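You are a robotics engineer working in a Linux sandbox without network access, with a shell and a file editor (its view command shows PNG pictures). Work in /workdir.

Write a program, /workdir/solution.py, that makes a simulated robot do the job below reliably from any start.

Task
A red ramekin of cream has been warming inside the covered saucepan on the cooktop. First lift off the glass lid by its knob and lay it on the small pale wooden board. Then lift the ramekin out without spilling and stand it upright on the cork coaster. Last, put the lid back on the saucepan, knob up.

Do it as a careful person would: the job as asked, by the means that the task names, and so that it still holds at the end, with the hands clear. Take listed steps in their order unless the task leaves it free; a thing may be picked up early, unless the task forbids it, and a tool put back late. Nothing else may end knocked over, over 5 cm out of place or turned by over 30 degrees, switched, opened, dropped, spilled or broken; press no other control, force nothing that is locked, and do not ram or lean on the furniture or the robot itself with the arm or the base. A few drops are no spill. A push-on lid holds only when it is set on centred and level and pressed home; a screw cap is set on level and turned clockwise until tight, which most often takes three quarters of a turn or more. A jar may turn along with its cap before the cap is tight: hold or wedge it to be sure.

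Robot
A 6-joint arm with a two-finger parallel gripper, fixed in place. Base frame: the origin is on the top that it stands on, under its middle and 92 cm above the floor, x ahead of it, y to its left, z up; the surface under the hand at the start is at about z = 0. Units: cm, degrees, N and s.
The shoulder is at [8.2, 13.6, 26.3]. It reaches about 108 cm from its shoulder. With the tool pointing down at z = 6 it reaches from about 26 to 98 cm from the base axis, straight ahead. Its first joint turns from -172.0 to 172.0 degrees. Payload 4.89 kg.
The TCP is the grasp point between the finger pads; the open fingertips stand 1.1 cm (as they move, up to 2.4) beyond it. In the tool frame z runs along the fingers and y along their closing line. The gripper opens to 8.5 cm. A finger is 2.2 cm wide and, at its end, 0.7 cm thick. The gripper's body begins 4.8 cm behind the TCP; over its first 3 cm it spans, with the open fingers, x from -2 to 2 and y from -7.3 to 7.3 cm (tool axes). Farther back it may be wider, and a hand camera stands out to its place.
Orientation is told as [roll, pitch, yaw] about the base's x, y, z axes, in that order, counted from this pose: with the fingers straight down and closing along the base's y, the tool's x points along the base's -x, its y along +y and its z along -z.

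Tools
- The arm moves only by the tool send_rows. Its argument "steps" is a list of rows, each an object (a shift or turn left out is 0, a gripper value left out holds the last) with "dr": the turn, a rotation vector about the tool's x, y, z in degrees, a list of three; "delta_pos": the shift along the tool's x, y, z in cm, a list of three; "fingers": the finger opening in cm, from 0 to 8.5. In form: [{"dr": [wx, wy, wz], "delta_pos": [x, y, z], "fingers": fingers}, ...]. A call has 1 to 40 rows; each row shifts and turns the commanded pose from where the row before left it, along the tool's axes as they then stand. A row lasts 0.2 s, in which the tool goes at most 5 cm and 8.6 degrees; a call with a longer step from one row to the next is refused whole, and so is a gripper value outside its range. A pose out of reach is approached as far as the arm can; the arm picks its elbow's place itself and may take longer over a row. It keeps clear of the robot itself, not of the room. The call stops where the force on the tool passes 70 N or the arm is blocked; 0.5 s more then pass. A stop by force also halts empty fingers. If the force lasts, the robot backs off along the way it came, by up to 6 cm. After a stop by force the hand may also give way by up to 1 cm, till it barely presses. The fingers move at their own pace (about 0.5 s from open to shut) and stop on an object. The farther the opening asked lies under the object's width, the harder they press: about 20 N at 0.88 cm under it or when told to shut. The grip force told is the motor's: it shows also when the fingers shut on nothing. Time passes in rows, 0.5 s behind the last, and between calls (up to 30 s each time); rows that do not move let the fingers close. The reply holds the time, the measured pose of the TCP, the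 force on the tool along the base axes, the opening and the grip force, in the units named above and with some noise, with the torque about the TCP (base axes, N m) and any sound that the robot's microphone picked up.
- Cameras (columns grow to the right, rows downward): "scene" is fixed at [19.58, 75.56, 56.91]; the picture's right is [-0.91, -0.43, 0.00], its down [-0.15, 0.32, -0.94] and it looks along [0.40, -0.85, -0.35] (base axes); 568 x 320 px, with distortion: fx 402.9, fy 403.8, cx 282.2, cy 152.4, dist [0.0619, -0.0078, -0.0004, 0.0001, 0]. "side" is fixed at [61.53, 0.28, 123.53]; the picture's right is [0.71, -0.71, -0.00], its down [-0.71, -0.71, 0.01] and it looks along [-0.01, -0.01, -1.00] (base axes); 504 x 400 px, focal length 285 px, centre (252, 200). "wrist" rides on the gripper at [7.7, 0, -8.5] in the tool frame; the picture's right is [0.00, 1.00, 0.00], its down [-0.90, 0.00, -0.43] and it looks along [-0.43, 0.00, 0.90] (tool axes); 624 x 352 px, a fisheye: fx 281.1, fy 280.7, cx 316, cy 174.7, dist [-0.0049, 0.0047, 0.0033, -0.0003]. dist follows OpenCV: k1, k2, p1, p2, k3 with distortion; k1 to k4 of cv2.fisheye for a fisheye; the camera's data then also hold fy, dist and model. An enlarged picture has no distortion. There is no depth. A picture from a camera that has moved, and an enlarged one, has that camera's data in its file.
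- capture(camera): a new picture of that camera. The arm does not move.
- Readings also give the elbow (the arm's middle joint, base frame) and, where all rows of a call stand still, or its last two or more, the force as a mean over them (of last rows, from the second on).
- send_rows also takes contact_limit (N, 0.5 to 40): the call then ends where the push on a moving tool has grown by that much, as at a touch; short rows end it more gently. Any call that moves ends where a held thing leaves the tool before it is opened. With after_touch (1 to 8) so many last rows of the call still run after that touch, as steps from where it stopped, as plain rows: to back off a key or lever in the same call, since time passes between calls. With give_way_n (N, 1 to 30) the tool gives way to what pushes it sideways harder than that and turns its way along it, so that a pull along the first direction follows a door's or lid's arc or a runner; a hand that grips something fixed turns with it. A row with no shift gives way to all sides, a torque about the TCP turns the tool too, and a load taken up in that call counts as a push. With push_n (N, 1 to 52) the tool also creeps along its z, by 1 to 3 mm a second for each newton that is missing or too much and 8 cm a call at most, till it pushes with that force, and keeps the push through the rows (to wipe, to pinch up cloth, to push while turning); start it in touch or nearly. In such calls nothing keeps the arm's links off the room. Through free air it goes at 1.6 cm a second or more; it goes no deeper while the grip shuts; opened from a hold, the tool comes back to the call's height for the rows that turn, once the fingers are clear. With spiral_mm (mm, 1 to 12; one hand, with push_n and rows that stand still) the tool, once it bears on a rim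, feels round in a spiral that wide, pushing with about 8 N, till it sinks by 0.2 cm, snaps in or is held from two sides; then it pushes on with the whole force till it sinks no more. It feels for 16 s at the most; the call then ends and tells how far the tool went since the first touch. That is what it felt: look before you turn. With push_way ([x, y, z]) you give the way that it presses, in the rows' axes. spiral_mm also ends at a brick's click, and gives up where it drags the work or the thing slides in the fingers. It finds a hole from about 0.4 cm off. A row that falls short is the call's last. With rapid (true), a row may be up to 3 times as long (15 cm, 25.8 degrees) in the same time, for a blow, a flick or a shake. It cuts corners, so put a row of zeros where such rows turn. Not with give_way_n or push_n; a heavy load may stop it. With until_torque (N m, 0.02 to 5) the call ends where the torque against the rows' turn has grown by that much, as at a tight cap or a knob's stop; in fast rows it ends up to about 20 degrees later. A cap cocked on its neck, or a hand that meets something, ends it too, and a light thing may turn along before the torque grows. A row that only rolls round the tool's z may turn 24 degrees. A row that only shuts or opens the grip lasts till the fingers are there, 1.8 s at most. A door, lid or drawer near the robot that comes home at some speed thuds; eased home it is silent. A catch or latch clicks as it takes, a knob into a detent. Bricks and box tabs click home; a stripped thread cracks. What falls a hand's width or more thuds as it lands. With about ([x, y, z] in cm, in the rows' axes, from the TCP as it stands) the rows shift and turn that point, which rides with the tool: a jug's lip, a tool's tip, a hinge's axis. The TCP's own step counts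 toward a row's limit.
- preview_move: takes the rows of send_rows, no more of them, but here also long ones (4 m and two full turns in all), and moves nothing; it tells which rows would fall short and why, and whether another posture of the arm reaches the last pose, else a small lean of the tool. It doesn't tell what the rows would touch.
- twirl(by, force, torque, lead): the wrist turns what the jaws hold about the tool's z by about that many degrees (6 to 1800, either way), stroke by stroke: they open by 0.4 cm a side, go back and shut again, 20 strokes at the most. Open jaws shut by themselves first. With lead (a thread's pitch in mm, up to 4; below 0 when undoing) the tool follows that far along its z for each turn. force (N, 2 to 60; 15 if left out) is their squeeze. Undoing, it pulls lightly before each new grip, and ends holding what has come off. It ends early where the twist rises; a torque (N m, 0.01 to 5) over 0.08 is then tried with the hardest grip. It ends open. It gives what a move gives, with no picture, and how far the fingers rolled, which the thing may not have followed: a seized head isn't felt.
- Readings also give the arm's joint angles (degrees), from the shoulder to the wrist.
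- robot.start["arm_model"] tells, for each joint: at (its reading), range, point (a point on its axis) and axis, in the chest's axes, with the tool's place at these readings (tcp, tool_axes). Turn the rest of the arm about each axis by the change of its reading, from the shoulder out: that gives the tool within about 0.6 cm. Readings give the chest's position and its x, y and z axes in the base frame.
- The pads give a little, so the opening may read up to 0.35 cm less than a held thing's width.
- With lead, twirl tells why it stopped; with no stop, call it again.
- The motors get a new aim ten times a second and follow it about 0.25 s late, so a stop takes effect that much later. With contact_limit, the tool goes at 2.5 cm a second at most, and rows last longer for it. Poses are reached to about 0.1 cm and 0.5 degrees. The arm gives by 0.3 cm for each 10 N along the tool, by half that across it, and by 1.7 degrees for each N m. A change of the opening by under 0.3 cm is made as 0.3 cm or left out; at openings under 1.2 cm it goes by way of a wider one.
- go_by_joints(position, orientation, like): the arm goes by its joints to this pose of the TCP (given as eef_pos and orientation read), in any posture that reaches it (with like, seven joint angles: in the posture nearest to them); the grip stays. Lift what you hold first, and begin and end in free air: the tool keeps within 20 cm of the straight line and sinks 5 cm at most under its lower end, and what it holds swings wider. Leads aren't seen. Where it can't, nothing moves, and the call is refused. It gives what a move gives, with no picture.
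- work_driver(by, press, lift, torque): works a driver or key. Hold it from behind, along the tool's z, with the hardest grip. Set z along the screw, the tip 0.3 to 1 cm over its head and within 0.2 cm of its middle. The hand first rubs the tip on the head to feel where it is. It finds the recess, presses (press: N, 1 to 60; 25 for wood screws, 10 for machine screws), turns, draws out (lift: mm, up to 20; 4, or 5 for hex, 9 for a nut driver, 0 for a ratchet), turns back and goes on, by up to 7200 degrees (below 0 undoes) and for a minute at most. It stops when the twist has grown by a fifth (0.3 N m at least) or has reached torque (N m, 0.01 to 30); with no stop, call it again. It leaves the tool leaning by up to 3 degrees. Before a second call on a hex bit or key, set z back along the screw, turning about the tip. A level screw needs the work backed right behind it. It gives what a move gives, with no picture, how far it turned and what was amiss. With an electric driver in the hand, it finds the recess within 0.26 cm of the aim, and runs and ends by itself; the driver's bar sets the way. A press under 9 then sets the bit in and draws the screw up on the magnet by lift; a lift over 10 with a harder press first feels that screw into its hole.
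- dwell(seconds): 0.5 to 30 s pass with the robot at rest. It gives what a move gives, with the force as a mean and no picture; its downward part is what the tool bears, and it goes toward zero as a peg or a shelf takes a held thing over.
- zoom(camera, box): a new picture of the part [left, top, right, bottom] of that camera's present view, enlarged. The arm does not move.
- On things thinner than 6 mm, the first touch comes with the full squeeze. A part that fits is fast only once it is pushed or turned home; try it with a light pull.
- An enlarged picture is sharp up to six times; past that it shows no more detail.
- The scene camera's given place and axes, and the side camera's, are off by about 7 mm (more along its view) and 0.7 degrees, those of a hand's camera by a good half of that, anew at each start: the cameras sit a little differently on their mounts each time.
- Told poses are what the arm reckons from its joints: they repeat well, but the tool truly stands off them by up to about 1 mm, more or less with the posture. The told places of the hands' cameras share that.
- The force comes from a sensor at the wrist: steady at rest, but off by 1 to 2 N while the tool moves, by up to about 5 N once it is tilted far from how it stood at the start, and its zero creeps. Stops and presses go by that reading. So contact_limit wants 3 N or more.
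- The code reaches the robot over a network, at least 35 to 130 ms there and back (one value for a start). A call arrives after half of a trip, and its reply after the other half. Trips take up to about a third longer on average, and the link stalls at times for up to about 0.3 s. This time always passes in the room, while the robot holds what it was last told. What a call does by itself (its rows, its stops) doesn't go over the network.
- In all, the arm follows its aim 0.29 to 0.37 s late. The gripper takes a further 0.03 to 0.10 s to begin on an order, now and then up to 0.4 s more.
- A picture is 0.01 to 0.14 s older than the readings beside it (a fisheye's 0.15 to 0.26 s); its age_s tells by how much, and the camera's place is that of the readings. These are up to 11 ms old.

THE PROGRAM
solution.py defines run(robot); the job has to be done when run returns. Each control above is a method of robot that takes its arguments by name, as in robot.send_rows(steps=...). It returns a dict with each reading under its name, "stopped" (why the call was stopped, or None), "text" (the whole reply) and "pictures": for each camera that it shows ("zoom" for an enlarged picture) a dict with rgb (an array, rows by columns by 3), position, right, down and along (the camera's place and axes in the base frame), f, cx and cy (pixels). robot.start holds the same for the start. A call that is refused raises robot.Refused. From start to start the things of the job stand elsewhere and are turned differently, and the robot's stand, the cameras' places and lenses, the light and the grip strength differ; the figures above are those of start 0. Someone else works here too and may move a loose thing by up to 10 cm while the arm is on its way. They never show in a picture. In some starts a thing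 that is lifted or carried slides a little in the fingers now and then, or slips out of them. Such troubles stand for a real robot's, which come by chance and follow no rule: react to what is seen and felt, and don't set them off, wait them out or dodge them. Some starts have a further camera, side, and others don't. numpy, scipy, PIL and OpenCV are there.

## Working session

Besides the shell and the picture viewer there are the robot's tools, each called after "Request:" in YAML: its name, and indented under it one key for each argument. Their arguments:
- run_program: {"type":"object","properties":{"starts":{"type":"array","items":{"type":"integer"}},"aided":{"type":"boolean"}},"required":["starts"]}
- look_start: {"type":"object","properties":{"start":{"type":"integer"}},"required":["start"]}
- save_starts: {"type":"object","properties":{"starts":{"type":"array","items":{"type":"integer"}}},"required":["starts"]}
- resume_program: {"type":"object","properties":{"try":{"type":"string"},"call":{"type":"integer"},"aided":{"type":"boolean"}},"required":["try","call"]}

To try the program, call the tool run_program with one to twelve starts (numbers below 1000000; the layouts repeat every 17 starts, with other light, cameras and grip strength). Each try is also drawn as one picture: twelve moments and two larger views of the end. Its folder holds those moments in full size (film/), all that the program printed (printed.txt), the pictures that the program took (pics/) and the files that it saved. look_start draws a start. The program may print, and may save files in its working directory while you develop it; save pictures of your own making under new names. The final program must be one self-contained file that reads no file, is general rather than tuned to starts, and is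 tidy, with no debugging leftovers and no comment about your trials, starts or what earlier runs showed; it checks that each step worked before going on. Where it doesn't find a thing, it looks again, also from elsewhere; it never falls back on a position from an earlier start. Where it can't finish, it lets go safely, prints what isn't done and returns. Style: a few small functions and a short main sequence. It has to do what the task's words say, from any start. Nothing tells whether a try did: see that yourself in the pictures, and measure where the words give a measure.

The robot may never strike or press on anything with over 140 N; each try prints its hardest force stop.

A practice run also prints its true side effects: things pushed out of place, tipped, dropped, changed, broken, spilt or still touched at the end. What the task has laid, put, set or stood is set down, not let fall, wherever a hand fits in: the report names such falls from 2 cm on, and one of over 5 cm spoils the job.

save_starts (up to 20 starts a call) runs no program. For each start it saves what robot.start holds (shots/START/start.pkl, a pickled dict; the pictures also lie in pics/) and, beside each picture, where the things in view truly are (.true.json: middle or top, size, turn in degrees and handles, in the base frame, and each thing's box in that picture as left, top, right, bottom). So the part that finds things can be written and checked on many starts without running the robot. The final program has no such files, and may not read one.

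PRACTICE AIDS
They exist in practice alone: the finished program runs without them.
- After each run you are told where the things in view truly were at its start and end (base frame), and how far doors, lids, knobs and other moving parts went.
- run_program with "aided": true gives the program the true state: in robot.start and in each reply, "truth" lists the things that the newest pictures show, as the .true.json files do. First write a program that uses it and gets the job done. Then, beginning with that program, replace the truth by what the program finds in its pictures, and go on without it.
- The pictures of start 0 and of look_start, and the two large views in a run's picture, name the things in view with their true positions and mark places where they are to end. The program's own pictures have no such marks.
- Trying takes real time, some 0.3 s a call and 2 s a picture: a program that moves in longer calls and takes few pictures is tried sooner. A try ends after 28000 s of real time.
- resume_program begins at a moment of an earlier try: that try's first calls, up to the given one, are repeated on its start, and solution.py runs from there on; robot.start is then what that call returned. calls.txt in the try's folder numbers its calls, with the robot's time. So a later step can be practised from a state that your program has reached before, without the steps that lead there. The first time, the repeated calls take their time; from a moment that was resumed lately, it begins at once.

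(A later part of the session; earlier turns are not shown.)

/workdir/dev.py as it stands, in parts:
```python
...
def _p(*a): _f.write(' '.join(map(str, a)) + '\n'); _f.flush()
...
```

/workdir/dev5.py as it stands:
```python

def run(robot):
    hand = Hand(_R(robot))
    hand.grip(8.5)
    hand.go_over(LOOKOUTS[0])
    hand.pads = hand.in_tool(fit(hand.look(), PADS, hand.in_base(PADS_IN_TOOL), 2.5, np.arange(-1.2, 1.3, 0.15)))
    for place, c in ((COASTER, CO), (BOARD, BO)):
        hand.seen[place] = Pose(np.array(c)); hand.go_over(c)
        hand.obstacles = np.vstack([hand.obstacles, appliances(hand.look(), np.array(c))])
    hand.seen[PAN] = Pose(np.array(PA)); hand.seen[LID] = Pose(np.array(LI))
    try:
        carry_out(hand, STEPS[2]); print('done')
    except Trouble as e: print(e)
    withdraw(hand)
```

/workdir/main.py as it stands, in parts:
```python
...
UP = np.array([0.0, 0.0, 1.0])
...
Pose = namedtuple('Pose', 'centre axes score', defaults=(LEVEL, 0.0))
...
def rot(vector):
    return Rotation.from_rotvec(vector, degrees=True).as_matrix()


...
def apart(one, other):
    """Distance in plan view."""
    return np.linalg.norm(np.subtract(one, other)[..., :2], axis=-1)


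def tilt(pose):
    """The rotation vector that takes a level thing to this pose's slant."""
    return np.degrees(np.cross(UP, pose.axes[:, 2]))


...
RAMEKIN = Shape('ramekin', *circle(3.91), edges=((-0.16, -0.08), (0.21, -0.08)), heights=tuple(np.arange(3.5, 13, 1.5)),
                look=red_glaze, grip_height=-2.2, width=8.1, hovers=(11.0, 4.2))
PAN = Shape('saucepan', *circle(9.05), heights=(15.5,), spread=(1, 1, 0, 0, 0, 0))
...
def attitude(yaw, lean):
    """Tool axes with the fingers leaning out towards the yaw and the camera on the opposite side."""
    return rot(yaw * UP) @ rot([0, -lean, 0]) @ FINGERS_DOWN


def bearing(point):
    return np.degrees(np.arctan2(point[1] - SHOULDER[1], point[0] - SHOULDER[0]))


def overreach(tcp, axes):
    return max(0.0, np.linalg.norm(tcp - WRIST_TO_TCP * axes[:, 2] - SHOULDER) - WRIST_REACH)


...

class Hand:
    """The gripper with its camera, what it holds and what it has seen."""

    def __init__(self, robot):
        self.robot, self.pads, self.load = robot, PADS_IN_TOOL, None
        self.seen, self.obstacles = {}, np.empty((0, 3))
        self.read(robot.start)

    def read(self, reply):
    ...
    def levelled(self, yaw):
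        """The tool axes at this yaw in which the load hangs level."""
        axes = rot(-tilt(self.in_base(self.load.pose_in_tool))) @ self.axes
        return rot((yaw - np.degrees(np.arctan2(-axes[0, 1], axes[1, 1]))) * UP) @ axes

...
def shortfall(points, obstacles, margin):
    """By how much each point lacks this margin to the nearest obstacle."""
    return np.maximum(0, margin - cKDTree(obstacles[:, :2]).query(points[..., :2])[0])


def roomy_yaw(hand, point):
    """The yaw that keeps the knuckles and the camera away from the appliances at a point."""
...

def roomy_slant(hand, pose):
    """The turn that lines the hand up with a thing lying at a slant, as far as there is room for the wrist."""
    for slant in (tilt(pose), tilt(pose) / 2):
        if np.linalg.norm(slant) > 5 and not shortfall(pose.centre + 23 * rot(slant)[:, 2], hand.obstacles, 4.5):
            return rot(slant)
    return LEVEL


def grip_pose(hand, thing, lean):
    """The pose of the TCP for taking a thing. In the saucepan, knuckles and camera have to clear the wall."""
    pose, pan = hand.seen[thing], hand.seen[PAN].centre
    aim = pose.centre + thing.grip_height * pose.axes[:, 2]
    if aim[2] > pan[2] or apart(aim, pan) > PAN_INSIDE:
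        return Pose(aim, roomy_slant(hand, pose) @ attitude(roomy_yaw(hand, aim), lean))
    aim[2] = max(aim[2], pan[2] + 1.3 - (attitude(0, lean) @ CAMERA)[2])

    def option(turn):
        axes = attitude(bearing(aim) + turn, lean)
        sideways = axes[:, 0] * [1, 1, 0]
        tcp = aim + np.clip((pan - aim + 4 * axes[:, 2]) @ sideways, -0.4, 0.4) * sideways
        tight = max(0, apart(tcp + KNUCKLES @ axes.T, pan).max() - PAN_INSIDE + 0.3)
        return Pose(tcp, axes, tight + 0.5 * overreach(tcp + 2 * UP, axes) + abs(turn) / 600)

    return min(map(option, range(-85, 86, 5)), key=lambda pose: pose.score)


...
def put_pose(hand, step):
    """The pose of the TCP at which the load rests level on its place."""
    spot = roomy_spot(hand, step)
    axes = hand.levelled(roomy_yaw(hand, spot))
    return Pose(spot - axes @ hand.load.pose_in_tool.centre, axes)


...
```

```bash
cd /workdir; cut -c1-190 runs/022_start27/dbg.txt | sed -n 6,40p
```

```text
grip 8.5 8.51 0.0 [0.0, -0.1, 0.4]
mv t166 [77.   0.1 35. ] ori [0.0, -0.1, 72.8] err [0.01 0.   0.08] F [-0.4, 0.3, -0.9] T  w 8.51 elb 66.9  
  fit  lid reach 12 z 35 score 0.78 [75.15 -0.53  3.16] tilt [-14.1   8.6]  ERR [-0.15 -0.63 -0.24] 17 2.6s
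mv t171 [72.5 -2.8 35. ] ori [-0.2, 0.1, 39.7] err [0.01 0.05 0.01] F [0.3, 0.4, 0.1] T  w 8.51 elb 76.4  
  fit  lid reach 12 z 35 score 0.78 [75.07 -0.56  3.15] tilt [-14.9   8.9]  ERR [-0.23 -0.66 -0.25] 17 2.6s
mv t177 [75.8  0.6 11. ] ori [-0.2, -14.0, 45.3] err [ 0.1   0.03 -0.03] F [0.1, -0.6, -0.1] T  w 8.51 elb 95.6  
  fit  lid reach 2.5 z 11 score 0.60 [75.02 -0.32  3.45] tilt [-14.5   8.7]  ERR [-0.28 -0.42  0.05] 17 2.5s
mv t181 [75.7  0.8 11.3] ori [0.3, -14.0, 45.8] err [-0.04 -0.04 -0.05] F [0.2, -0.2, -0.8] T  w 8.51 elb 95.6  
mv t184 [75.7  0.8  7.8] ori [0.3, -14.0, 45.8] err [0.02 0.03 0.01] F [0.6, -0.5, 0.3] T [0.08, 0.09, 0.03] w 8.51 elb 96.1  
grip 0 4.09 28.6 [2.2, -1.1, 4.0]
mv t188 [75.8  0.9 12. ] ori [0.1, -14.2, 46.0] err [-0.05  0.02 -0.17] F [0.6, -0.3, -0.3] T  w 0.0 elb 95.5 stopped in row 7: the held thing left the tool; the commande 
>>> Setback: the lid slipped out of the fingers.
mv t190 [75.7  0.9 15.9] ori [0.1, -14.2, 46.0] err [ 0.04 -0.02  0.05] F [0.6, -0.3, -0.4] T  w 0.0 elb 94.1  
mv t193 [75.8  0.9 35. ] ori [0.2, -14.2, 46.0] err [ 0.01 -0.03  0.  ] F [0.2, -0.2, -0.4] T  w 0.0 elb 79.9  
grip 8.5 8.51 0.0 [0.3, 0.0, -0.2]
mv t196 [73.3 -1.6 35. ] ori [-0.2, 0.0, 46.0] err [-0.01  0.02 -0.02] F [0.3, 0.1, -0.3] T  w 8.51 elb 75.0  
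  fit  lid reach 12 z 35 score 0.78 [75.64  0.64  2.58] tilt [-12.2   7.5]  ERR [-0.06 -0.56 -0.62] 15 2.9s
mv t203 [76.2  1.6 10.5] ori [0.2, -14.0, 51.1] err [-0.03  0.03  0.06] F [0.4, -0.2, 0.2] T  w 8.51 elb 94.1  
  fit  lid reach 2.5 z 11 score 0.49 [75.67  0.98  3.2 ] tilt [-14.    8.6]  ERR [-0.03 -0.22  0.  ] 15 2.9s
>>> Setback: the lid is not where it was.
mv t208 [76.2  1.6 14.5] ori [0.2, -14.0, 51.1] err [-0.01 -0.04 -0.03] F [0.5, 0.0, -0.6] T  w 8.51 elb 92.8  
mv t211 [76.2  1.6 35. ] ori [0.2, -14.0, 51.1] err [-0.01 -0.02  0.03] F [0.4, 0.2, -0.4] T  w 8.51 elb 78.0  
grip 8.5 8.51 0.1 [0.7, 0.2, -0.5]
mv t214 [73.2 -1.9 35. ] ori [-0.1, -0.2, 45.4] err [-0.06  0.03  0.  ] F [0.1, 1.0, -0.1] T  w 8.51 elb 75.3  
  fit  lid reach 12 z 35 score 0.80 [75.65  0.65  2.56] tilt [-12.1   7.3]  ERR [-0.05 -0.55 -0.64] 15 3.0s
mv t220 [76.2  1.6 10.5] ori [0.2, -13.7, 51.2] err [ 0.02 -0.02 -0.05] F [0.6, -0.1, -0.4] T  w 8.51 elb 93.8  
  fit  lid reach 2.5 z 10 score 0.57 [75.71  0.97  3.18] tilt [-13.9   8.6]  ERR [ 0.01 -0.23 -0.02] 15 3.0s
mv t225 [76.4  2.1 11. ] ori [-0.2, -14.1, 56.9] err [ 0.02 -0.03  0.06] F [-0.6, -0.9, -0.7] T  w 8.51 elb 92.9  
mv t228 [76.4  2.1  7.5] ori [-0.2, -14.1, 56.9] err [-0.03  0.03 -0.02] F [0.6, 0.3, 0.3] T [-0.01, 0.08, 0.03] w 8.51 elb 93.7  
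grip 0 4.03 28.9 [-0.1, 0.4, 2.8]
mv t231 [76.4  2.1 11.6] ori [-0.1, -13.9, 56.8] err [-0.09 -0.01 -0.16] F [-0.8, -0.7, -4.5] T  w 4.03 elb 92.9  
  fit held lid reach 1.5 z 11 score 0.52 [75.18  0.31  6.44] tilt [-15.1   9.6] intool [ 3.23 -0.06  4.39] ERR [-0.42 -0.79 -0.66] 21 0.6s
mv t234 [76.3  2.1 15.5] ori [-0.2, -14.2, 56.9] err [ 0.07 -0.01 -0.02] F [0.2, -0.3, -3.1] T  w 4.03 elb 91.6  
mv t237 [76.3  2.1 35. ] ori [-0.2, -14.2, 56.9] err [-0.03  0.    0.03] F [0.3, 0.2, -3.5] T  w 4.03 elb 77.0  
mv t241 [94.6 13.2 35. ] ori [0.1, -31.9, 8.4] err [0.06 0.   0.  ] F [1.1, -0.1, -2.2] T  w 4.03 elb 58.4  
```

```bash
cd /workdir; python3 - <<'E'
s=open('main.py').read()
def rep(a,b):
    global s
    assert s.count(a)==1,(a,s.count(a))
    s=s.replace(a,b)
i=s.index('def roomy_slant'); j=s.index('def grip_pose')
s=s[:i]+'''def lined_up(hand, tcp, axes, slant):
    """The tool axes turned to suit a thing that lies at a slant, as far as there is room for the wrist."""
    for turn in (slant, slant / 2):
        if np.linalg.norm(turn) > 5 and not shortfall(tcp - 18 * rot(turn) @ axes[:, 2], hand.obstacles, 4.0):
            return rot(turn) @ axes
    return axes


'''+s[j:]
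rep("Pose(aim, roomy_slant(hand, pose) @ attitude(roomy_yaw(hand, aim), lean))","Pose(aim, lined_up(hand, aim, attitude(roomy_yaw(hand, aim), lean), tilt(pose)))")
open('main.py','w').write(s)
E
(cat main.py dev.py dev5.py; echo "CO, BO, PA, LI = (47.2,-12.7,.8), (65,-4.2,2.3), (98.1,13.7,15.5), (78,3.4,35.)") > solution.py
```

```text
(no output)
```

Request:
resume_program:
  try: "013_start27"
  call: 82
  aided: true

```text
start 27: the program ran to its end; ended at 221 s after 35 calls; force stops 0; side effects: none; picture: runs/023_start27/film.png
truly, at the start (base frame, cm): saucepan lid middle [98.1, 13.7, 17.7], turned -45.0 degrees; wooden trivet middle [65.0, -4.2, 1.5], turned 149.0 degrees; ramekin middle [98.1, 13.7, 8.8], turned -45.0 degrees; cork coaster middle [47.2, -12.7, 0.4], turned -168.0 degrees; saucepan middle [103.9, 7.8, 11.1], turned -45.0 degrees
truly, at the end (base frame, cm): saucepan lid middle [97.9, 13.7, 17.8], turned -72.0 degrees; wooden trivet middle [65.1, -4.3, 1.5], turned 149.0 degrees; ramekin middle [46.8, -13.0, 2.9], turned -94.0 degrees; cork coaster middle [47.2, -12.7, 0.4], turned -168.0 degrees; saucepan middle [103.9, 7.8, 11.1], turned -45.0 degrees; microwave time dial middle [60.8, -32.6, 14.0], turned to 0.0 degrees (shut 0.0, open 240.0); microwave door middle [77.9, -18.5, 13.7], turned to 0.0 degrees (shut 0.0, open 95.0); microwave stop button middle [63.2, -31.6, 6.0], slid to -0.0 (shut 0.0, open 0.3); microwave start button middle [59.8, -35.0, 6.0], slid to -0.0 (shut 0.0, open 0.3)
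truly, parts that move: microwave door turns from 0 (shut) to 95 (open) degrees: 0 at the start, 0 to 0 on the way, 0 at the end; microwave time dial turns from 0 (shut) to 240 (open) degrees: 0 at the start, 0 to 0 on the way, 0 at the end; microwave stop button slides from 0 (shut) to 3 (open) mm: -0 at the start, -0 to -0 on the way, -0 at the end; right cooktop dial turns from 0 (shut) to 150 (open) degrees: 0 at the start, 0 to 0 on the way, 0 at the end; microwave start button slides from 0 (shut) to 3 (open) mm: -0 at the start, -0 to -0 on the way, -0 at the end; air fryer temperature dial turns from 0 (shut) to 180 (open) degrees: 0 at the start, 0 to 0 on the way, 0 at the end; left cooktop dial turns from 0 (shut) to 150 (open) degrees: 0 at the start, 0 to 0 on the way, 0 at the end
done
```

```bash
cd /workdir; cut -c1-170 runs/023_start27/dbg.txt | sed -n 10,36p; grep -n "" runs/020_start17/calls.txt | head -3; grep -n "grip 8.5\|^lid" runs/020_start17/dbg.txt
```

```text
mv t163 [75.   5.3 35. ] ori [-0.1, 0.3, -32.0] err [-0.01  0.04 -0.01] F [-0.3, 0.4, -0.1] T  w 8.51 elb 70.5  
  fit  lid reach 12 z 35 score 0.77 [72.09  4.12  2.83] tilt [-11.1   7.4]  ERR [-0.51 -0.38 -0.17] 14 1.1s
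mv t168 [68.9  2.7 35. ] ori [0.1, -0.4, 23.2] err [-0.02  0.02 -0.01] F [0.3, 0.1, -0.2] T  w 8.51 elb 83.6  
  fit  lid reach 12 z 35 score 0.82 [72.43  3.88  2.47] tilt [-11.5   6.6]  ERR [-0.17 -0.62 -0.53] 14 2.1s
mv t174 [73.   4.8 10.4] ori [0.0, -13.8, 19.2] err [-0.06 -0.12  0.03] F [0.2, -0.4, 0.4] T  w 8.51 elb 103.6  
  fit  lid reach 2.5 z 10 score 0.65 [72.4   4.13  2.96] tilt [-11.7   7. ]  ERR [-0.2  -0.37 -0.04] 14 2.8s
mv t178 [73.   5.1 10.9] ori [0.0, -13.7, 19.2] err [-0.    0.06 -0.06] F [0.3, 0.0, -0.5] T  w 8.51 elb 103.4  
mv t181 [73.   5.1  7.4] ori [0.0, -13.8, 19.2] err [ 0.08 -0.02 -0.01] F [0.6, -0.1, 0.5] T [0.03, 0.09, 0.03] w 8.51 elb 103.8  
   !! saucepan lid [72.6, 4.5, 4.7] -> [72.8, 4.7, 4.7] -57.0 13
grip 0 4.03 28.0 [-1.3, 3.3, 8.9]
mv t185 [73.1  5.2 11.8] ori [0.0, -14.0, 19.6] err [-0.05 -0.25 -0.5 ] F [-0.4, -1.0, -3.2] T  w 4.0 elb 103.3  
  fit held lid reach 1.5 z 11 score 0.36 [71.82  4.13  5.65] tilt [-9.4 14.5] intool [ 2.74 -0.31  5.16] ERR [-0.58 -0.17 -0.85] 21 0.8s
mv t188 [73.   4.9 15.3] ori [0.1, -14.1, 19.5] err [-0.01  0.07  0.08] F [0.9, 0.5, -3.8] T  w 4.0 elb 102.2  
mv t191 [73.  5. 35.] ori [0.1, -14.1, 19.5] err [-0.02  0.06 -0.01] F [0.2, 0.4, -3.2] T  w 3.96 elb 88.5  
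mv t194 [94.6 13.2 35. ] ori [4.3, -30.7, 6.2] err [ 0.03 -0.11 -0.04] F [1.3, 0.1, -3.6] T  w 3.92 elb 57.3  
  fit held lid reach 1.5 z 35 score 0.37 [95.17 12.63 27.75] tilt [0.1 0.1] intool [ 3.29 -0.98  6.37] ERR [ 0.27 -0.17 -2.05] 11 0.7s
  fit  saucepan reach 12 z 35 score 0.58 [97.57 13.57 15.5 ] tilt [0. 0.]  ERR [-0.44 -0.12  0.  ] 0 0.1s
mv t197 [97.6 14.2 29.2] ori [4.3, -30.7, 6.2] err [-0.04  0.07  0.01] F [1.4, -0.6, -2.8] T  w 3.92 elb 53.8  
  fit held lid reach 1.5 z 29 score 0.37 [98.07 13.81 22.01] tilt [-0.8  0.1] intool [ 3.28 -0.96  6.39] ERR [ 0.27 -0.09 -2.09] 11 0.6s
  mid saucepan 1.2 0.50 [-0.6 -0.2  0. ]
  mid saucepan 12 0.50 [-0.6 -0.2  0. ]
mv t199 [97.6 14.  25.7] ori [4.7, -31.0, 6.0] err [ 0.03 -0.08 -0.02] F [1.7, 0.4, -2.1] T  w 3.92 elb 56.5  
mv t202 [97.6 14.  21.7] ori [5.1, -31.0, 5.8] err [0.08 0.05 1.01] F [2.0, -0.9, -1.5] T [0.21, 0.32, 0.08] w 3.92 elb 58.0 stopped in row 13: the force on the tool chan
   !! saucepan lid [97.9, 13.8, 19.3] -> [97.9, 13.7, 17.8] -72.0 0
grip 8.5 8.51 0.2 [1.0, 0.7, 0.2]
mv t206 [97.6 14.  27.2] ori [5.1, -31.1, 5.8] err [-0.01 -0.03 -0.01] F [1.3, -0.4, 0.1] T  w 8.51 elb 55.7  
  fit  lid reach 2.5 z 27 score 0.68 [97.92 13.65 15.98] tilt [0.1 0.6]  ERR [ 0.02 -0.05 -0.12] 0 3.2s
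1:1 0.9 s send_rows
2:2 2.4 s send_rows
3:3 2.5 s capture
8:grip 8.5 8.52 0.2 [0.6, 0.2, 0.8]
10:lid [52.5  0.8  7.1] [-0.0438108   0.26286477  0.9638375 ] 15
26:grip 8.5 8.52 0.1 [0.6, 0.1, 0.7]
28:lid [64.6 -4.6  7.2] [0.26211122 0.08737041 0.96107446] 16
44:grip 8.5 8.48 0.0 [-0.1, -0.6, 0.8]
46:lid [69.5  7.5  8.3] [-0.33537745 -0.33537745  0.8803658 ] 27
62:grip 8.5 8.52 0.0 [-0.2, 0.5, 1.4]
64:lid [ 38.5 -12.1   7.6] [-0.3020723  -0.08630637  0.94937007] 19
```

```bash
cd /workdir; python3 - <<'E'
s=open('dev5.py').read()
s=s.replace("    hand.seen[PAN] =","    near = apart(hand.obstacles, _TR['saucepan lid']['centre']) < 9.5; _p('obstacle points on the lid', near.sum()); hand.obstacles = hand.obstacles[~near]\n    hand.seen[PAN] =")
open('dev5.py','w').write(s)
E
(cat main.py dev.py dev5.py; echo "CO, BO, PA, LI = (47.2,-12.7,.8), (65,-4.2,2.3), (98.1,13.7,15.5), (78,3.4,35.)") > solution.py; sed -n 30,44p runs/020_start17/calls.txt | tr '\n' ';'; sed -n 41,47p runs/020_start17/dbg.txt | cut -c1-50
```

```text
30 50.2 s send_rows;31 50.4 s capture;32 53.3 s send_rows;33 53.4 s capture;34 56.6 s send_rows;35 59.3 s send_rows;36 60.6 s send_rows;37 62.9 s send_rows;38 63.0 s capture;39 65.3 s send_rows;40 68.0 s send_rows;41 69.3 s send_rows;42 69.4 s capture;43 70.5 s send_rows;44 76.4 s send_rows;   !! saucepan lid [74.1, 11.4, 27.0] -> [74.1, 11
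mv t206 [74. 11. 16.] ori [-0.1, -0.1, 9.0] err [ 
   !! saucepan lid [74.1, 11.4, 12.9] -> [70.3, 8.
grip 8.5 8.48 0.0 [-0.1, -0.6, 0.8]
mv t212 [74.1 11.  35. ] ori [-0.1, -0.1, 9.0] err
lid [69.5  7.5  8.3] [-0.33537745 -0.33537745  0.8
mv t214 [66.   7.1 35. ] ori [0.2, 0.0, 7.1] err [
```

Request:
resume_program:
  try: "013_start27"
  call: 82
  aided: true

```text
start 27: the program ran to its end; ended at 210 s after 35 calls; force stops 0; side effects: none; picture: runs/024_start27/film.png
truly, at the start (base frame, cm): saucepan lid middle [98.1, 13.7, 17.7], turned -45.0 degrees; wooden trivet middle [65.0, -4.2, 1.5], turned 149.0 degrees; ramekin middle [98.1, 13.7, 8.8], turned -45.0 degrees; cork coaster middle [47.2, -12.7, 0.4], turned -168.0 degrees; saucepan middle [103.9, 7.8, 11.1], turned -45.0 degrees
truly, at the end (base frame, cm): saucepan lid middle [97.9, 13.7, 17.7], turned -54.0 degrees; wooden trivet middle [65.1, -4.3, 1.5], turned 149.0 degrees; ramekin middle [46.8, -13.0, 2.9], turned -94.0 degrees; cork coaster middle [47.2, -12.7, 0.4], turned -168.0 degrees; saucepan middle [103.9, 7.8, 11.1], turned -45.0 degrees; microwave time dial middle [60.8, -32.6, 14.0], turned to 0.0 degrees (shut 0.0, open 240.0); microwave door middle [77.9, -18.5, 13.7], turned to 0.0 degrees (shut 0.0, open 95.0); microwave stop button middle [63.2, -31.6, 6.0], slid to -0.0 (shut 0.0, open 0.3); microwave start button middle [59.8, -35.0, 6.0], slid to -0.0 (shut 0.0, open 0.3)
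truly, parts that move: microwave door turns from 0 (shut) to 95 (open) degrees: 0 at the start, 0 to 0 on the way, 0 at the end; microwave time dial turns from 0 (shut) to 240 (open) degrees: 0 at the start, 0 to 0 on the way, 0 at the end; microwave stop button slides from 0 (shut) to 3 (open) mm: -0 at the start, -0 to -0 on the way, -0 at the end; right cooktop dial turns from 0 (shut) to 150 (open) degrees: 0 at the start, 0 to 0 on the way, 0 at the end; microwave start button slides from 0 (shut) to 3 (open) mm: -0 at the start, -0 to -0 on the way, -0 at the end; air fryer temperature dial turns from 0 (shut) to 180 (open) degrees: 0 at the start, 0 to 0 on the way, 0 at the end; left cooktop dial turns from 0 (shut) to 150 (open) degrees: 0 at the start, 0 to 0 on the way, 0 at the end
done
```

```bash
cd /workdir; cut -c1-170 runs/024_start27/dbg.txt | sed -n 6,36p | grep -v "^mv.*35\. \]"
```

```text
   !! saucepan lid [72.6, 4.1, 4.7] -> [72.6, 4.5, 4.7] -58.0 14
obstacle points on the lid 160
grip 8.5 8.51 0.0 [0.6, -0.1, -0.2]
  fit  lid reach 12 z 35 score 0.82 [72.25  4.1   1.91] tilt [-9.9  7.5]  ERR [-0.35 -0.4  -1.09] 14 0.4s
  fit  lid reach 12 z 35 score 0.78 [72.21  3.88  2.69] tilt [-11.5   7.3]  ERR [-0.39 -0.62 -0.31] 14 1.6s
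mv t170 [72.8  4.8 10.6] ori [-10.9, -5.8, 6.0] err [ 0.04  0.02 -0.01] F [-0.1, 0.3, 1.1] T  w 8.51 elb 97.9  
  fit  lid reach 2.5 z 11 score 0.88 [72.41  4.16  3.  ] tilt [-11.7   7.2]  ERR [-0.19 -0.34  0.  ] 14 0.2s
mv t172 [73.   5.1 10.9] ori [-10.9, -5.8, 6.0] err [ 0.05 -0.01 -0.01] F [0.5, 0.7, 0.7] T  w 8.51 elb 97.4  
mv t175 [73.   5.1  7.4] ori [-10.8, -5.8, 6.0] err [-0.02  0.02  0.08] F [0.1, 1.0, 0.0] T [-0.14, 0.03, 0.0] w 8.51 elb 98.1  
grip 0 4.03 29.1 [1.0, -0.2, -0.2]
mv t178 [72.9  5.1 11.5] ori [-11.3, -5.5, 6.3] err [-0.02 -0.02 -0.21] F [-0.7, -1.0, -3.3] T  w 4.03 elb 97.3  
  fit held lid reach 1.5 z 11 score 0.45 [72.    4.23  7.01] tilt [-15.9  14. ] intool [1.42 0.09 4.24] ERR [-0.3  -0.17  0.21] 21 0.4s
mv t181 [72.9  5.1 15.3] ori [-11.0, -5.7, 6.3] err [-0.02  0.    0.14] F [0.4, 0.2, -2.8] T  w 4.03 elb 96.1  
  fit held lid reach 1.5 z 35 score 0.51 [95.13 13.28 30.05] tilt [-0.1  0.3] intool [ 1.27 -0.21  4.76] ERR [ 0.23 -0.02  0.05] 2 0.7s
  fit  saucepan reach 12 z 35 score 0.60 [97.75 13.54 15.5 ] tilt [0. 0.]  ERR [-0.26 -0.15  0.  ] 0 0.1s
mv t190 [97.6 13.6 26.9] ori [3.5, -20.8, 7.1] err [ 0.01  0.06 -0.05] F [0.5, 0.0, -2.5] T  w 4.03 elb 42.6  
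  fit held lid reach 1.5 z 27 score 0.52 [98.08 13.74 21.93] tilt [ 0.1 -1.1] intool [ 1.27 -0.22  4.77] ERR [0.18 0.04 0.03] 2 0.6s
  mid saucepan 1.2 0.54 [-0.4  0.   0. ]
  mid saucepan 12 0.54 [-0.4  0.   0. ]
mv t192 [97.7 13.6 23.4] ori [3.5, -20.0, 7.2] err [-0.    0.03 -0.01] F [0.7, -0.4, -3.2] T  w 4.03 elb 44.0  
mv t195 [97.7 13.6 19.4] ori [3.5, -20.0, 7.2] err [ 0.07 -0.01  1.52] F [1.0, 0.0, -1.8] T [0.11, 0.07, 0.01] w 4.03 elb 45.6 stopped in row 11: the force on the tool ch
grip 8.5 8.51 0.0 [0.5, 0.1, 0.0]
mv t198 [97.7 13.6 25.5] ori [3.9, -19.7, 7.1] err [-0.01  0.02  0.  ] F [0.9, 0.1, -0.5] T  w 8.51 elb 41.8  
  fit  lid reach 2.5 z 25 score 0.79 [97.96 13.64 15.9 ] tilt [-0.3  0.2]  ERR [ 0.06 -0.06 -0.1 ] 0 0.2s
mv t201 [97.7 13.6 29.5] ori [3.9, -19.7, 7.1] err [-0.03 -0.03  0.02] F [1.0, 0.1, 0.2] T  w 8.51 elb 37.4  
```

```bash
cd /workdir; python3 - <<'E'
s=open('main.py').read()
def rep(a,b):
    global s
    assert s.count(a)==1,(a,s.count(a))
    s=s.replace(a,b)
rep('''class Hand:''','''def leaned_out(tcp, axes):
    """These axes, leaning out further if the arm could not get to the point otherwise."""
    options = (rot(-lean * rot(bearing(tcp) * UP)[:, 1]) @ axes for lean in range(15))
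    return next((option for option in options if not overreach(tcp, option)), axes)


class Hand:''')
rep("return Pose(aim, lined_up(hand, aim, attitude(roomy_yaw(hand, aim), lean), tilt(pose)))",
    "return Pose(aim, leaned_out(aim, lined_up(hand, aim, attitude(roomy_yaw(hand, aim), lean), tilt(pose))))")
rep("    axes = hand.levelled(roomy_yaw(hand, spot))\n","    axes = leaned_out(spot + step.thing.grip_height * UP, hand.levelled(roomy_yaw(hand, spot)))\n")
rep('"""The pose of the TCP at which the load rests level on its place."""','"""The pose of the TCP at which the load rests on its place, as level as the arm\'s reach allows."""')
open('main.py','w').write(s)
E
cat > dev6.py <<'E'

_locate = locate; _rng = np.random.default_rng(int(_time.time())); _once = set()
def _shift(hand, shape, d, toward=None):
    a = _rng.uniform(0, 360) if toward is None else toward + _rng.uniform(-60, 60)
    p = hand.seen[shape]; hand.seen[shape] = p._replace(centre=p.centre + d * rot(a * UP)[:, 0]); _p('SHIFT', shape.name, round(d, 1), round(a))
def locate(hand, shape):
    key = (shape.name, len([k for k in _once if k[0] == 'done']))
    first = key not in _once and shape in hand.seen
    if first: _once.add(key); _shift(hand, shape, _rng.uniform(7, 10))
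    v = _locate(hand, shape)
    if first and shape is not RAMEKIN: _shift(hand, shape, _rng.uniform(2, 9), 150)
    return v
_check = check
def check(hand, step):
    _check(hand, step); _once.add(('done', step.words))
E
cat main.py dev.py dev6.py > solution.py; awk 'length>120{print FILENAME": "FNR": "length}' main.py
```

```text
(no output)
```

Request:
run_program:
  starts: [6,31,18]
  aided: true

```text
start 6: the program ran to its end; ended at 260 s after 137 calls; force stops 0; side effects: none; picture: runs/025_start6/film.png
truly, at the start (base frame, cm): saucepan lid middle [98.1, 13.7, 17.7], turned -45.0 degrees; wooden trivet middle [72.4, -3.5, 1.5], turned -122.0 degrees; ramekin middle [98.0, 13.7, 8.8], turned -45.0 degrees; cork coaster middle [33.4, -21.1, 0.4], turned 123.0 degrees; saucepan middle [103.9, 7.8, 11.1], turned -45.0 degrees; air fryer temperature dial middle [58.7, -52.5, 27.9], turned to 0.0 degrees (shut 0.0, open 180.0); air fryer time dial middle [52.6, -58.6, 27.9], turned to 0.0 degrees (shut 0.0, open 180.0); air fryer middle [56.6, -56.5, 14.9], turned -135.0 degrees; microwave time dial middle [60.8, -32.6, 14.0], turned to 0.0 degrees (shut 0.0, open 240.0); air fryer basket middle [51.9, -51.8, 6.7], slid to 0.0 (shut 0.0, open 19.0); microwave start button middle [59.8, -35.0, 6.0], slid to -0.0 (shut 0.0, open 0.3); cereal bowl middle [82.2, -51.2, 45.8], turned -124.0 degrees; microwave stop button middle [63.2, -31.6, 6.0], slid to -0.0 (shut 0.0, open 0.3); wine glass middle [45.6, -70.3, 13.1], turned -45.0 degrees; wine glass middle [38.6, -74.6, 13.1], turned -45.0 degrees; microwave middle [85.5, -33.1, 13.0], turned -135.0 degrees
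truly, at the end (base frame, cm): saucepan lid middle [97.7, 12.8, 17.7], turned -44.0 degrees; wooden trivet middle [72.4, -3.5, 1.5], turned -122.0 degrees; ramekin middle [33.2, -21.4, 2.9], turned -110.0 degrees; cork coaster middle [33.4, -21.1, 0.4], turned 123.0 degrees; saucepan middle [103.8, 7.1, 11.1], turned -44.0 degrees; microwave time dial middle [60.8, -32.6, 14.0], turned to 0.0 degrees (shut 0.0, open 240.0); microwave door middle [77.9, -18.5, 13.7], turned to 0.0 degrees (shut 0.0, open 95.0); microwave stop button middle [63.2, -31.6, 6.0], slid to -0.0 (shut 0.0, open 0.3); microwave start button middle [59.8, -35.0, 6.0], slid to -0.0 (shut 0.0, open 0.3)
truly, parts that move: air fryer temperature dial turns from 0 (shut) to 180 (open) degrees: 0 at the start, 0 to 0 on the way, 0 at the end; air fryer time dial turns from 0 (shut) to 180 (open) degrees: 0 at the start, 0 to 0 on the way, 0 at the end; microwave time dial turns from 0 (shut) to 240 (open) degrees: 0 at the start, 0 to 0 on the way, 0 at the end; air fryer basket slides from 0 (shut) to 190 (open) mm: 0 at the start, 0 to 0 on the way, 0 at the end; microwave start button slides from 0 (shut) to 3 (open) mm: -0 at the start, -0 to -0 on the way, -0 at the end; microwave stop button slides from 0 (shut) to 3 (open) mm: -0 at the start, -0 to -0 on the way, -0 at the end; microwave door turns from 0 (shut) to 95 (open) degrees: 0 at the start, 0 to 0 on the way, 0 at the end; right cooktop dial turns from 0 (shut) to 150 (open) degrees: 0 at the start, 0 to 0 on the way, 0 at the end
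Done: lay the lid on the board.
Done: stand the ramekin on the coaster.
Done: put the lid back on the saucepan.

start 31: the program ran to its end; ended at 264 s after 150 calls; force stops 0; side effects: none; picture: runs/025_start31/film.png
truly, at the start (base frame, cm): saucepan lid middle [91.0, 20.8, 17.7], turned -45.0 degrees; wooden trivet middle [60.5, 0.7, 1.5], turned 125.0 degrees; ramekin middle [91.0, 20.8, 8.8], turned -45.0 degrees; cork coaster middle [52.1, -17.7, 0.4], turned -60.0 degrees; saucepan middle [96.9, 14.9, 11.1], turned -45.0 degrees; microwave time dial middle [53.7, -25.6, 14.0], turned to 0.0 degrees (shut 0.0, open 240.0); microwave door middle [70.9, -11.4, 13.7], turned to 0.0 degrees (shut 0.0, open 95.0)
truly, at the end (base frame, cm): saucepan lid middle [91.0, 20.7, 17.7], turned -49.0 degrees; wooden trivet middle [60.5, 0.7, 1.5], turned 125.0 degrees; ramekin middle [52.0, -17.6, 2.9], turned -100.0 degrees; cork coaster middle [52.1, -17.7, 0.4], turned -60.0 degrees; saucepan middle [96.9, 14.9, 11.1], turned -45.0 degrees; microwave time dial middle [53.7, -25.6, 14.0], turned to 0.0 degrees (shut 0.0, open 240.0); microwave door middle [70.9, -11.4, 13.7], turned to 0.0 degrees (shut 0.0, open 95.0); microwave stop button middle [56.1, -24.5, 6.0], slid to -0.0 (shut 0.0, open 0.3); microwave start button middle [52.7, -27.9, 6.0], slid to -0.0 (shut 0.0, open 0.3); air fryer temperature dial middle [51.6, -45.5, 27.9], turned to 0.0 degrees (shut 0.0, open 180.0); microwave middle [78.4, -26.1, 13.0], turned -135.0 degrees; air fryer time dial middle [45.5, -51.6, 27.9], turned to 0.0 degrees (shut 0.0, open 180.0)
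truly, parts that move: microwave time dial turns from 0 (shut) to 240 (open) degrees: 0 at the start, 0 to 0 on the way, 0 at the end; microwave door turns from 0 (shut) to 95 (open) degrees: 0 at the start, 0 to 0 on the way, 0 at the end; microwave stop button slides from 0 (shut) to 3 (open) mm: -0 at the start, -0 to -0 on the way, -0 at the end; microwave start button slides from 0 (shut) to 3 (open) mm: -0 at the start, -0 to -0 on the way, -0 at the end; air fryer temperature dial turns from 0 (shut) to 180 (open) degrees: 0 at the start, 0 to 0 on the way, 0 at the end; air fryer time dial turns from 0 (shut) to 180 (open) degrees: 0 at the start, 0 to 0 on the way, 0 at the end; air fryer basket slides from 0 (shut) to 190 (open) mm: 0 at the start, 0 to 0 on the way, 0 at the end; right cooktop dial turns from 0 (shut) to 150 (open) degrees: 0 at the start, 0 to 0 on the way, 0 at the end
Done: lay the lid on the board.
Done: stand the ramekin on the coaster.
Setback: the lid slipped out of the fingers.
Done: put the lid back on the saucepan.

start 18: the program ran to its end; ended at 291 s after 123 calls; force stops 0; side effects: saucepan lid broken; saucepan lid was dropped, not set down; picture: runs/025_start18/film.png
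truly, at the start (base frame, cm): saucepan lid middle [91.0, 20.7, 17.7], turned -45.0 degrees; wooden trivet middle [64.4, -4.0, 1.5], turned -137.0 degrees; ramekin middle [91.0, 20.7, 8.8], turned -45.0 degrees; cork coaster middle [46.3, -3.5, 0.4], turned 144.0 degrees; saucepan middle [96.9, 14.8, 11.1], turned -45.0 degrees
truly, at the end (base frame, cm): saucepan lid middle [253.8, 482.7, -6093.0], turned -50.0 degrees; wooden trivet middle [65.1, -4.3, 1.5], turned -135.0 degrees; ramekin middle [91.0, 20.7, 8.8], turned -45.0 degrees; cork coaster middle [46.4, -2.6, 0.4], turned 144.0 degrees; saucepan middle [96.9, 14.8, 11.1], turned -45.0 degrees; microwave time dial middle [53.7, -25.6, 14.0], turned to 0.0 degrees (shut 0.0, open 240.0); microwave door middle [70.9, -11.4, 13.7], turned to 0.0 degrees (shut 0.0, open 95.0); microwave stop button middle [56.1, -24.6, 6.0], slid to -0.0 (shut 0.0, open 0.3); microwave start button middle [52.7, -28.0, 6.0], slid to -0.0 (shut 0.0, open 0.3); air fryer temperature dial middle [51.6, -45.5, 27.9], turned to 0.0 degrees (shut 0.0, open 180.0); microwave middle [78.4, -26.1, 13.0], turned -135.0 degrees; air fryer time dial middle [45.5, -51.6, 27.9], turned to 0.0 degrees (shut 0.0, open 180.0)
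truly, parts that move: microwave time dial turns from 0 (shut) to 240 (open) degrees: 0 at the start, 0 to 0 on the way, 0 at the end; microwave door turns from 0 (shut) to 95 (open) degrees: 0 at the start, 0 to 0 on the way, 0 at the end; microwave stop button slides from 0 (shut) to 3 (open) mm: -0 at the start, -0 to -0 on the way, -0 at the end; microwave start button slides from 0 (shut) to 3 (open) mm: -0 at the start, -0 to -0 on the way, -0 at the end; air fryer temperature dial turns from 0 (shut) to 180 (open) degrees: 0 at the start, 0 to 0 on the way, 0 at the end; air fryer time dial turns from 0 (shut) to 180 (open) degrees: 0 at the start, 0 to 0 on the way, 0 at the end; right cooktop dial turns from 0 (shut) to 150 (open) degrees: 0 at the start, 0 to 0 on the way, 0 at the end; left cooktop dial turns from 0 (shut) to 150 (open) degrees: 0 at the start, 0 to 0 on the way, 0 at the end
Setback: the lid is not where it was.
Setback: the board was not found.
Setback: the board was not found.
Setback: the lid slipped out of the fingers.
Setback: the lid was not found.
Setback: the lid was not found.
Setback: the lid was not found.
Stopped: 7 tries were not enough. Not done: lay the lid on the board; stand the ramekin on the coaster; put the lid back on the saucepan.
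```

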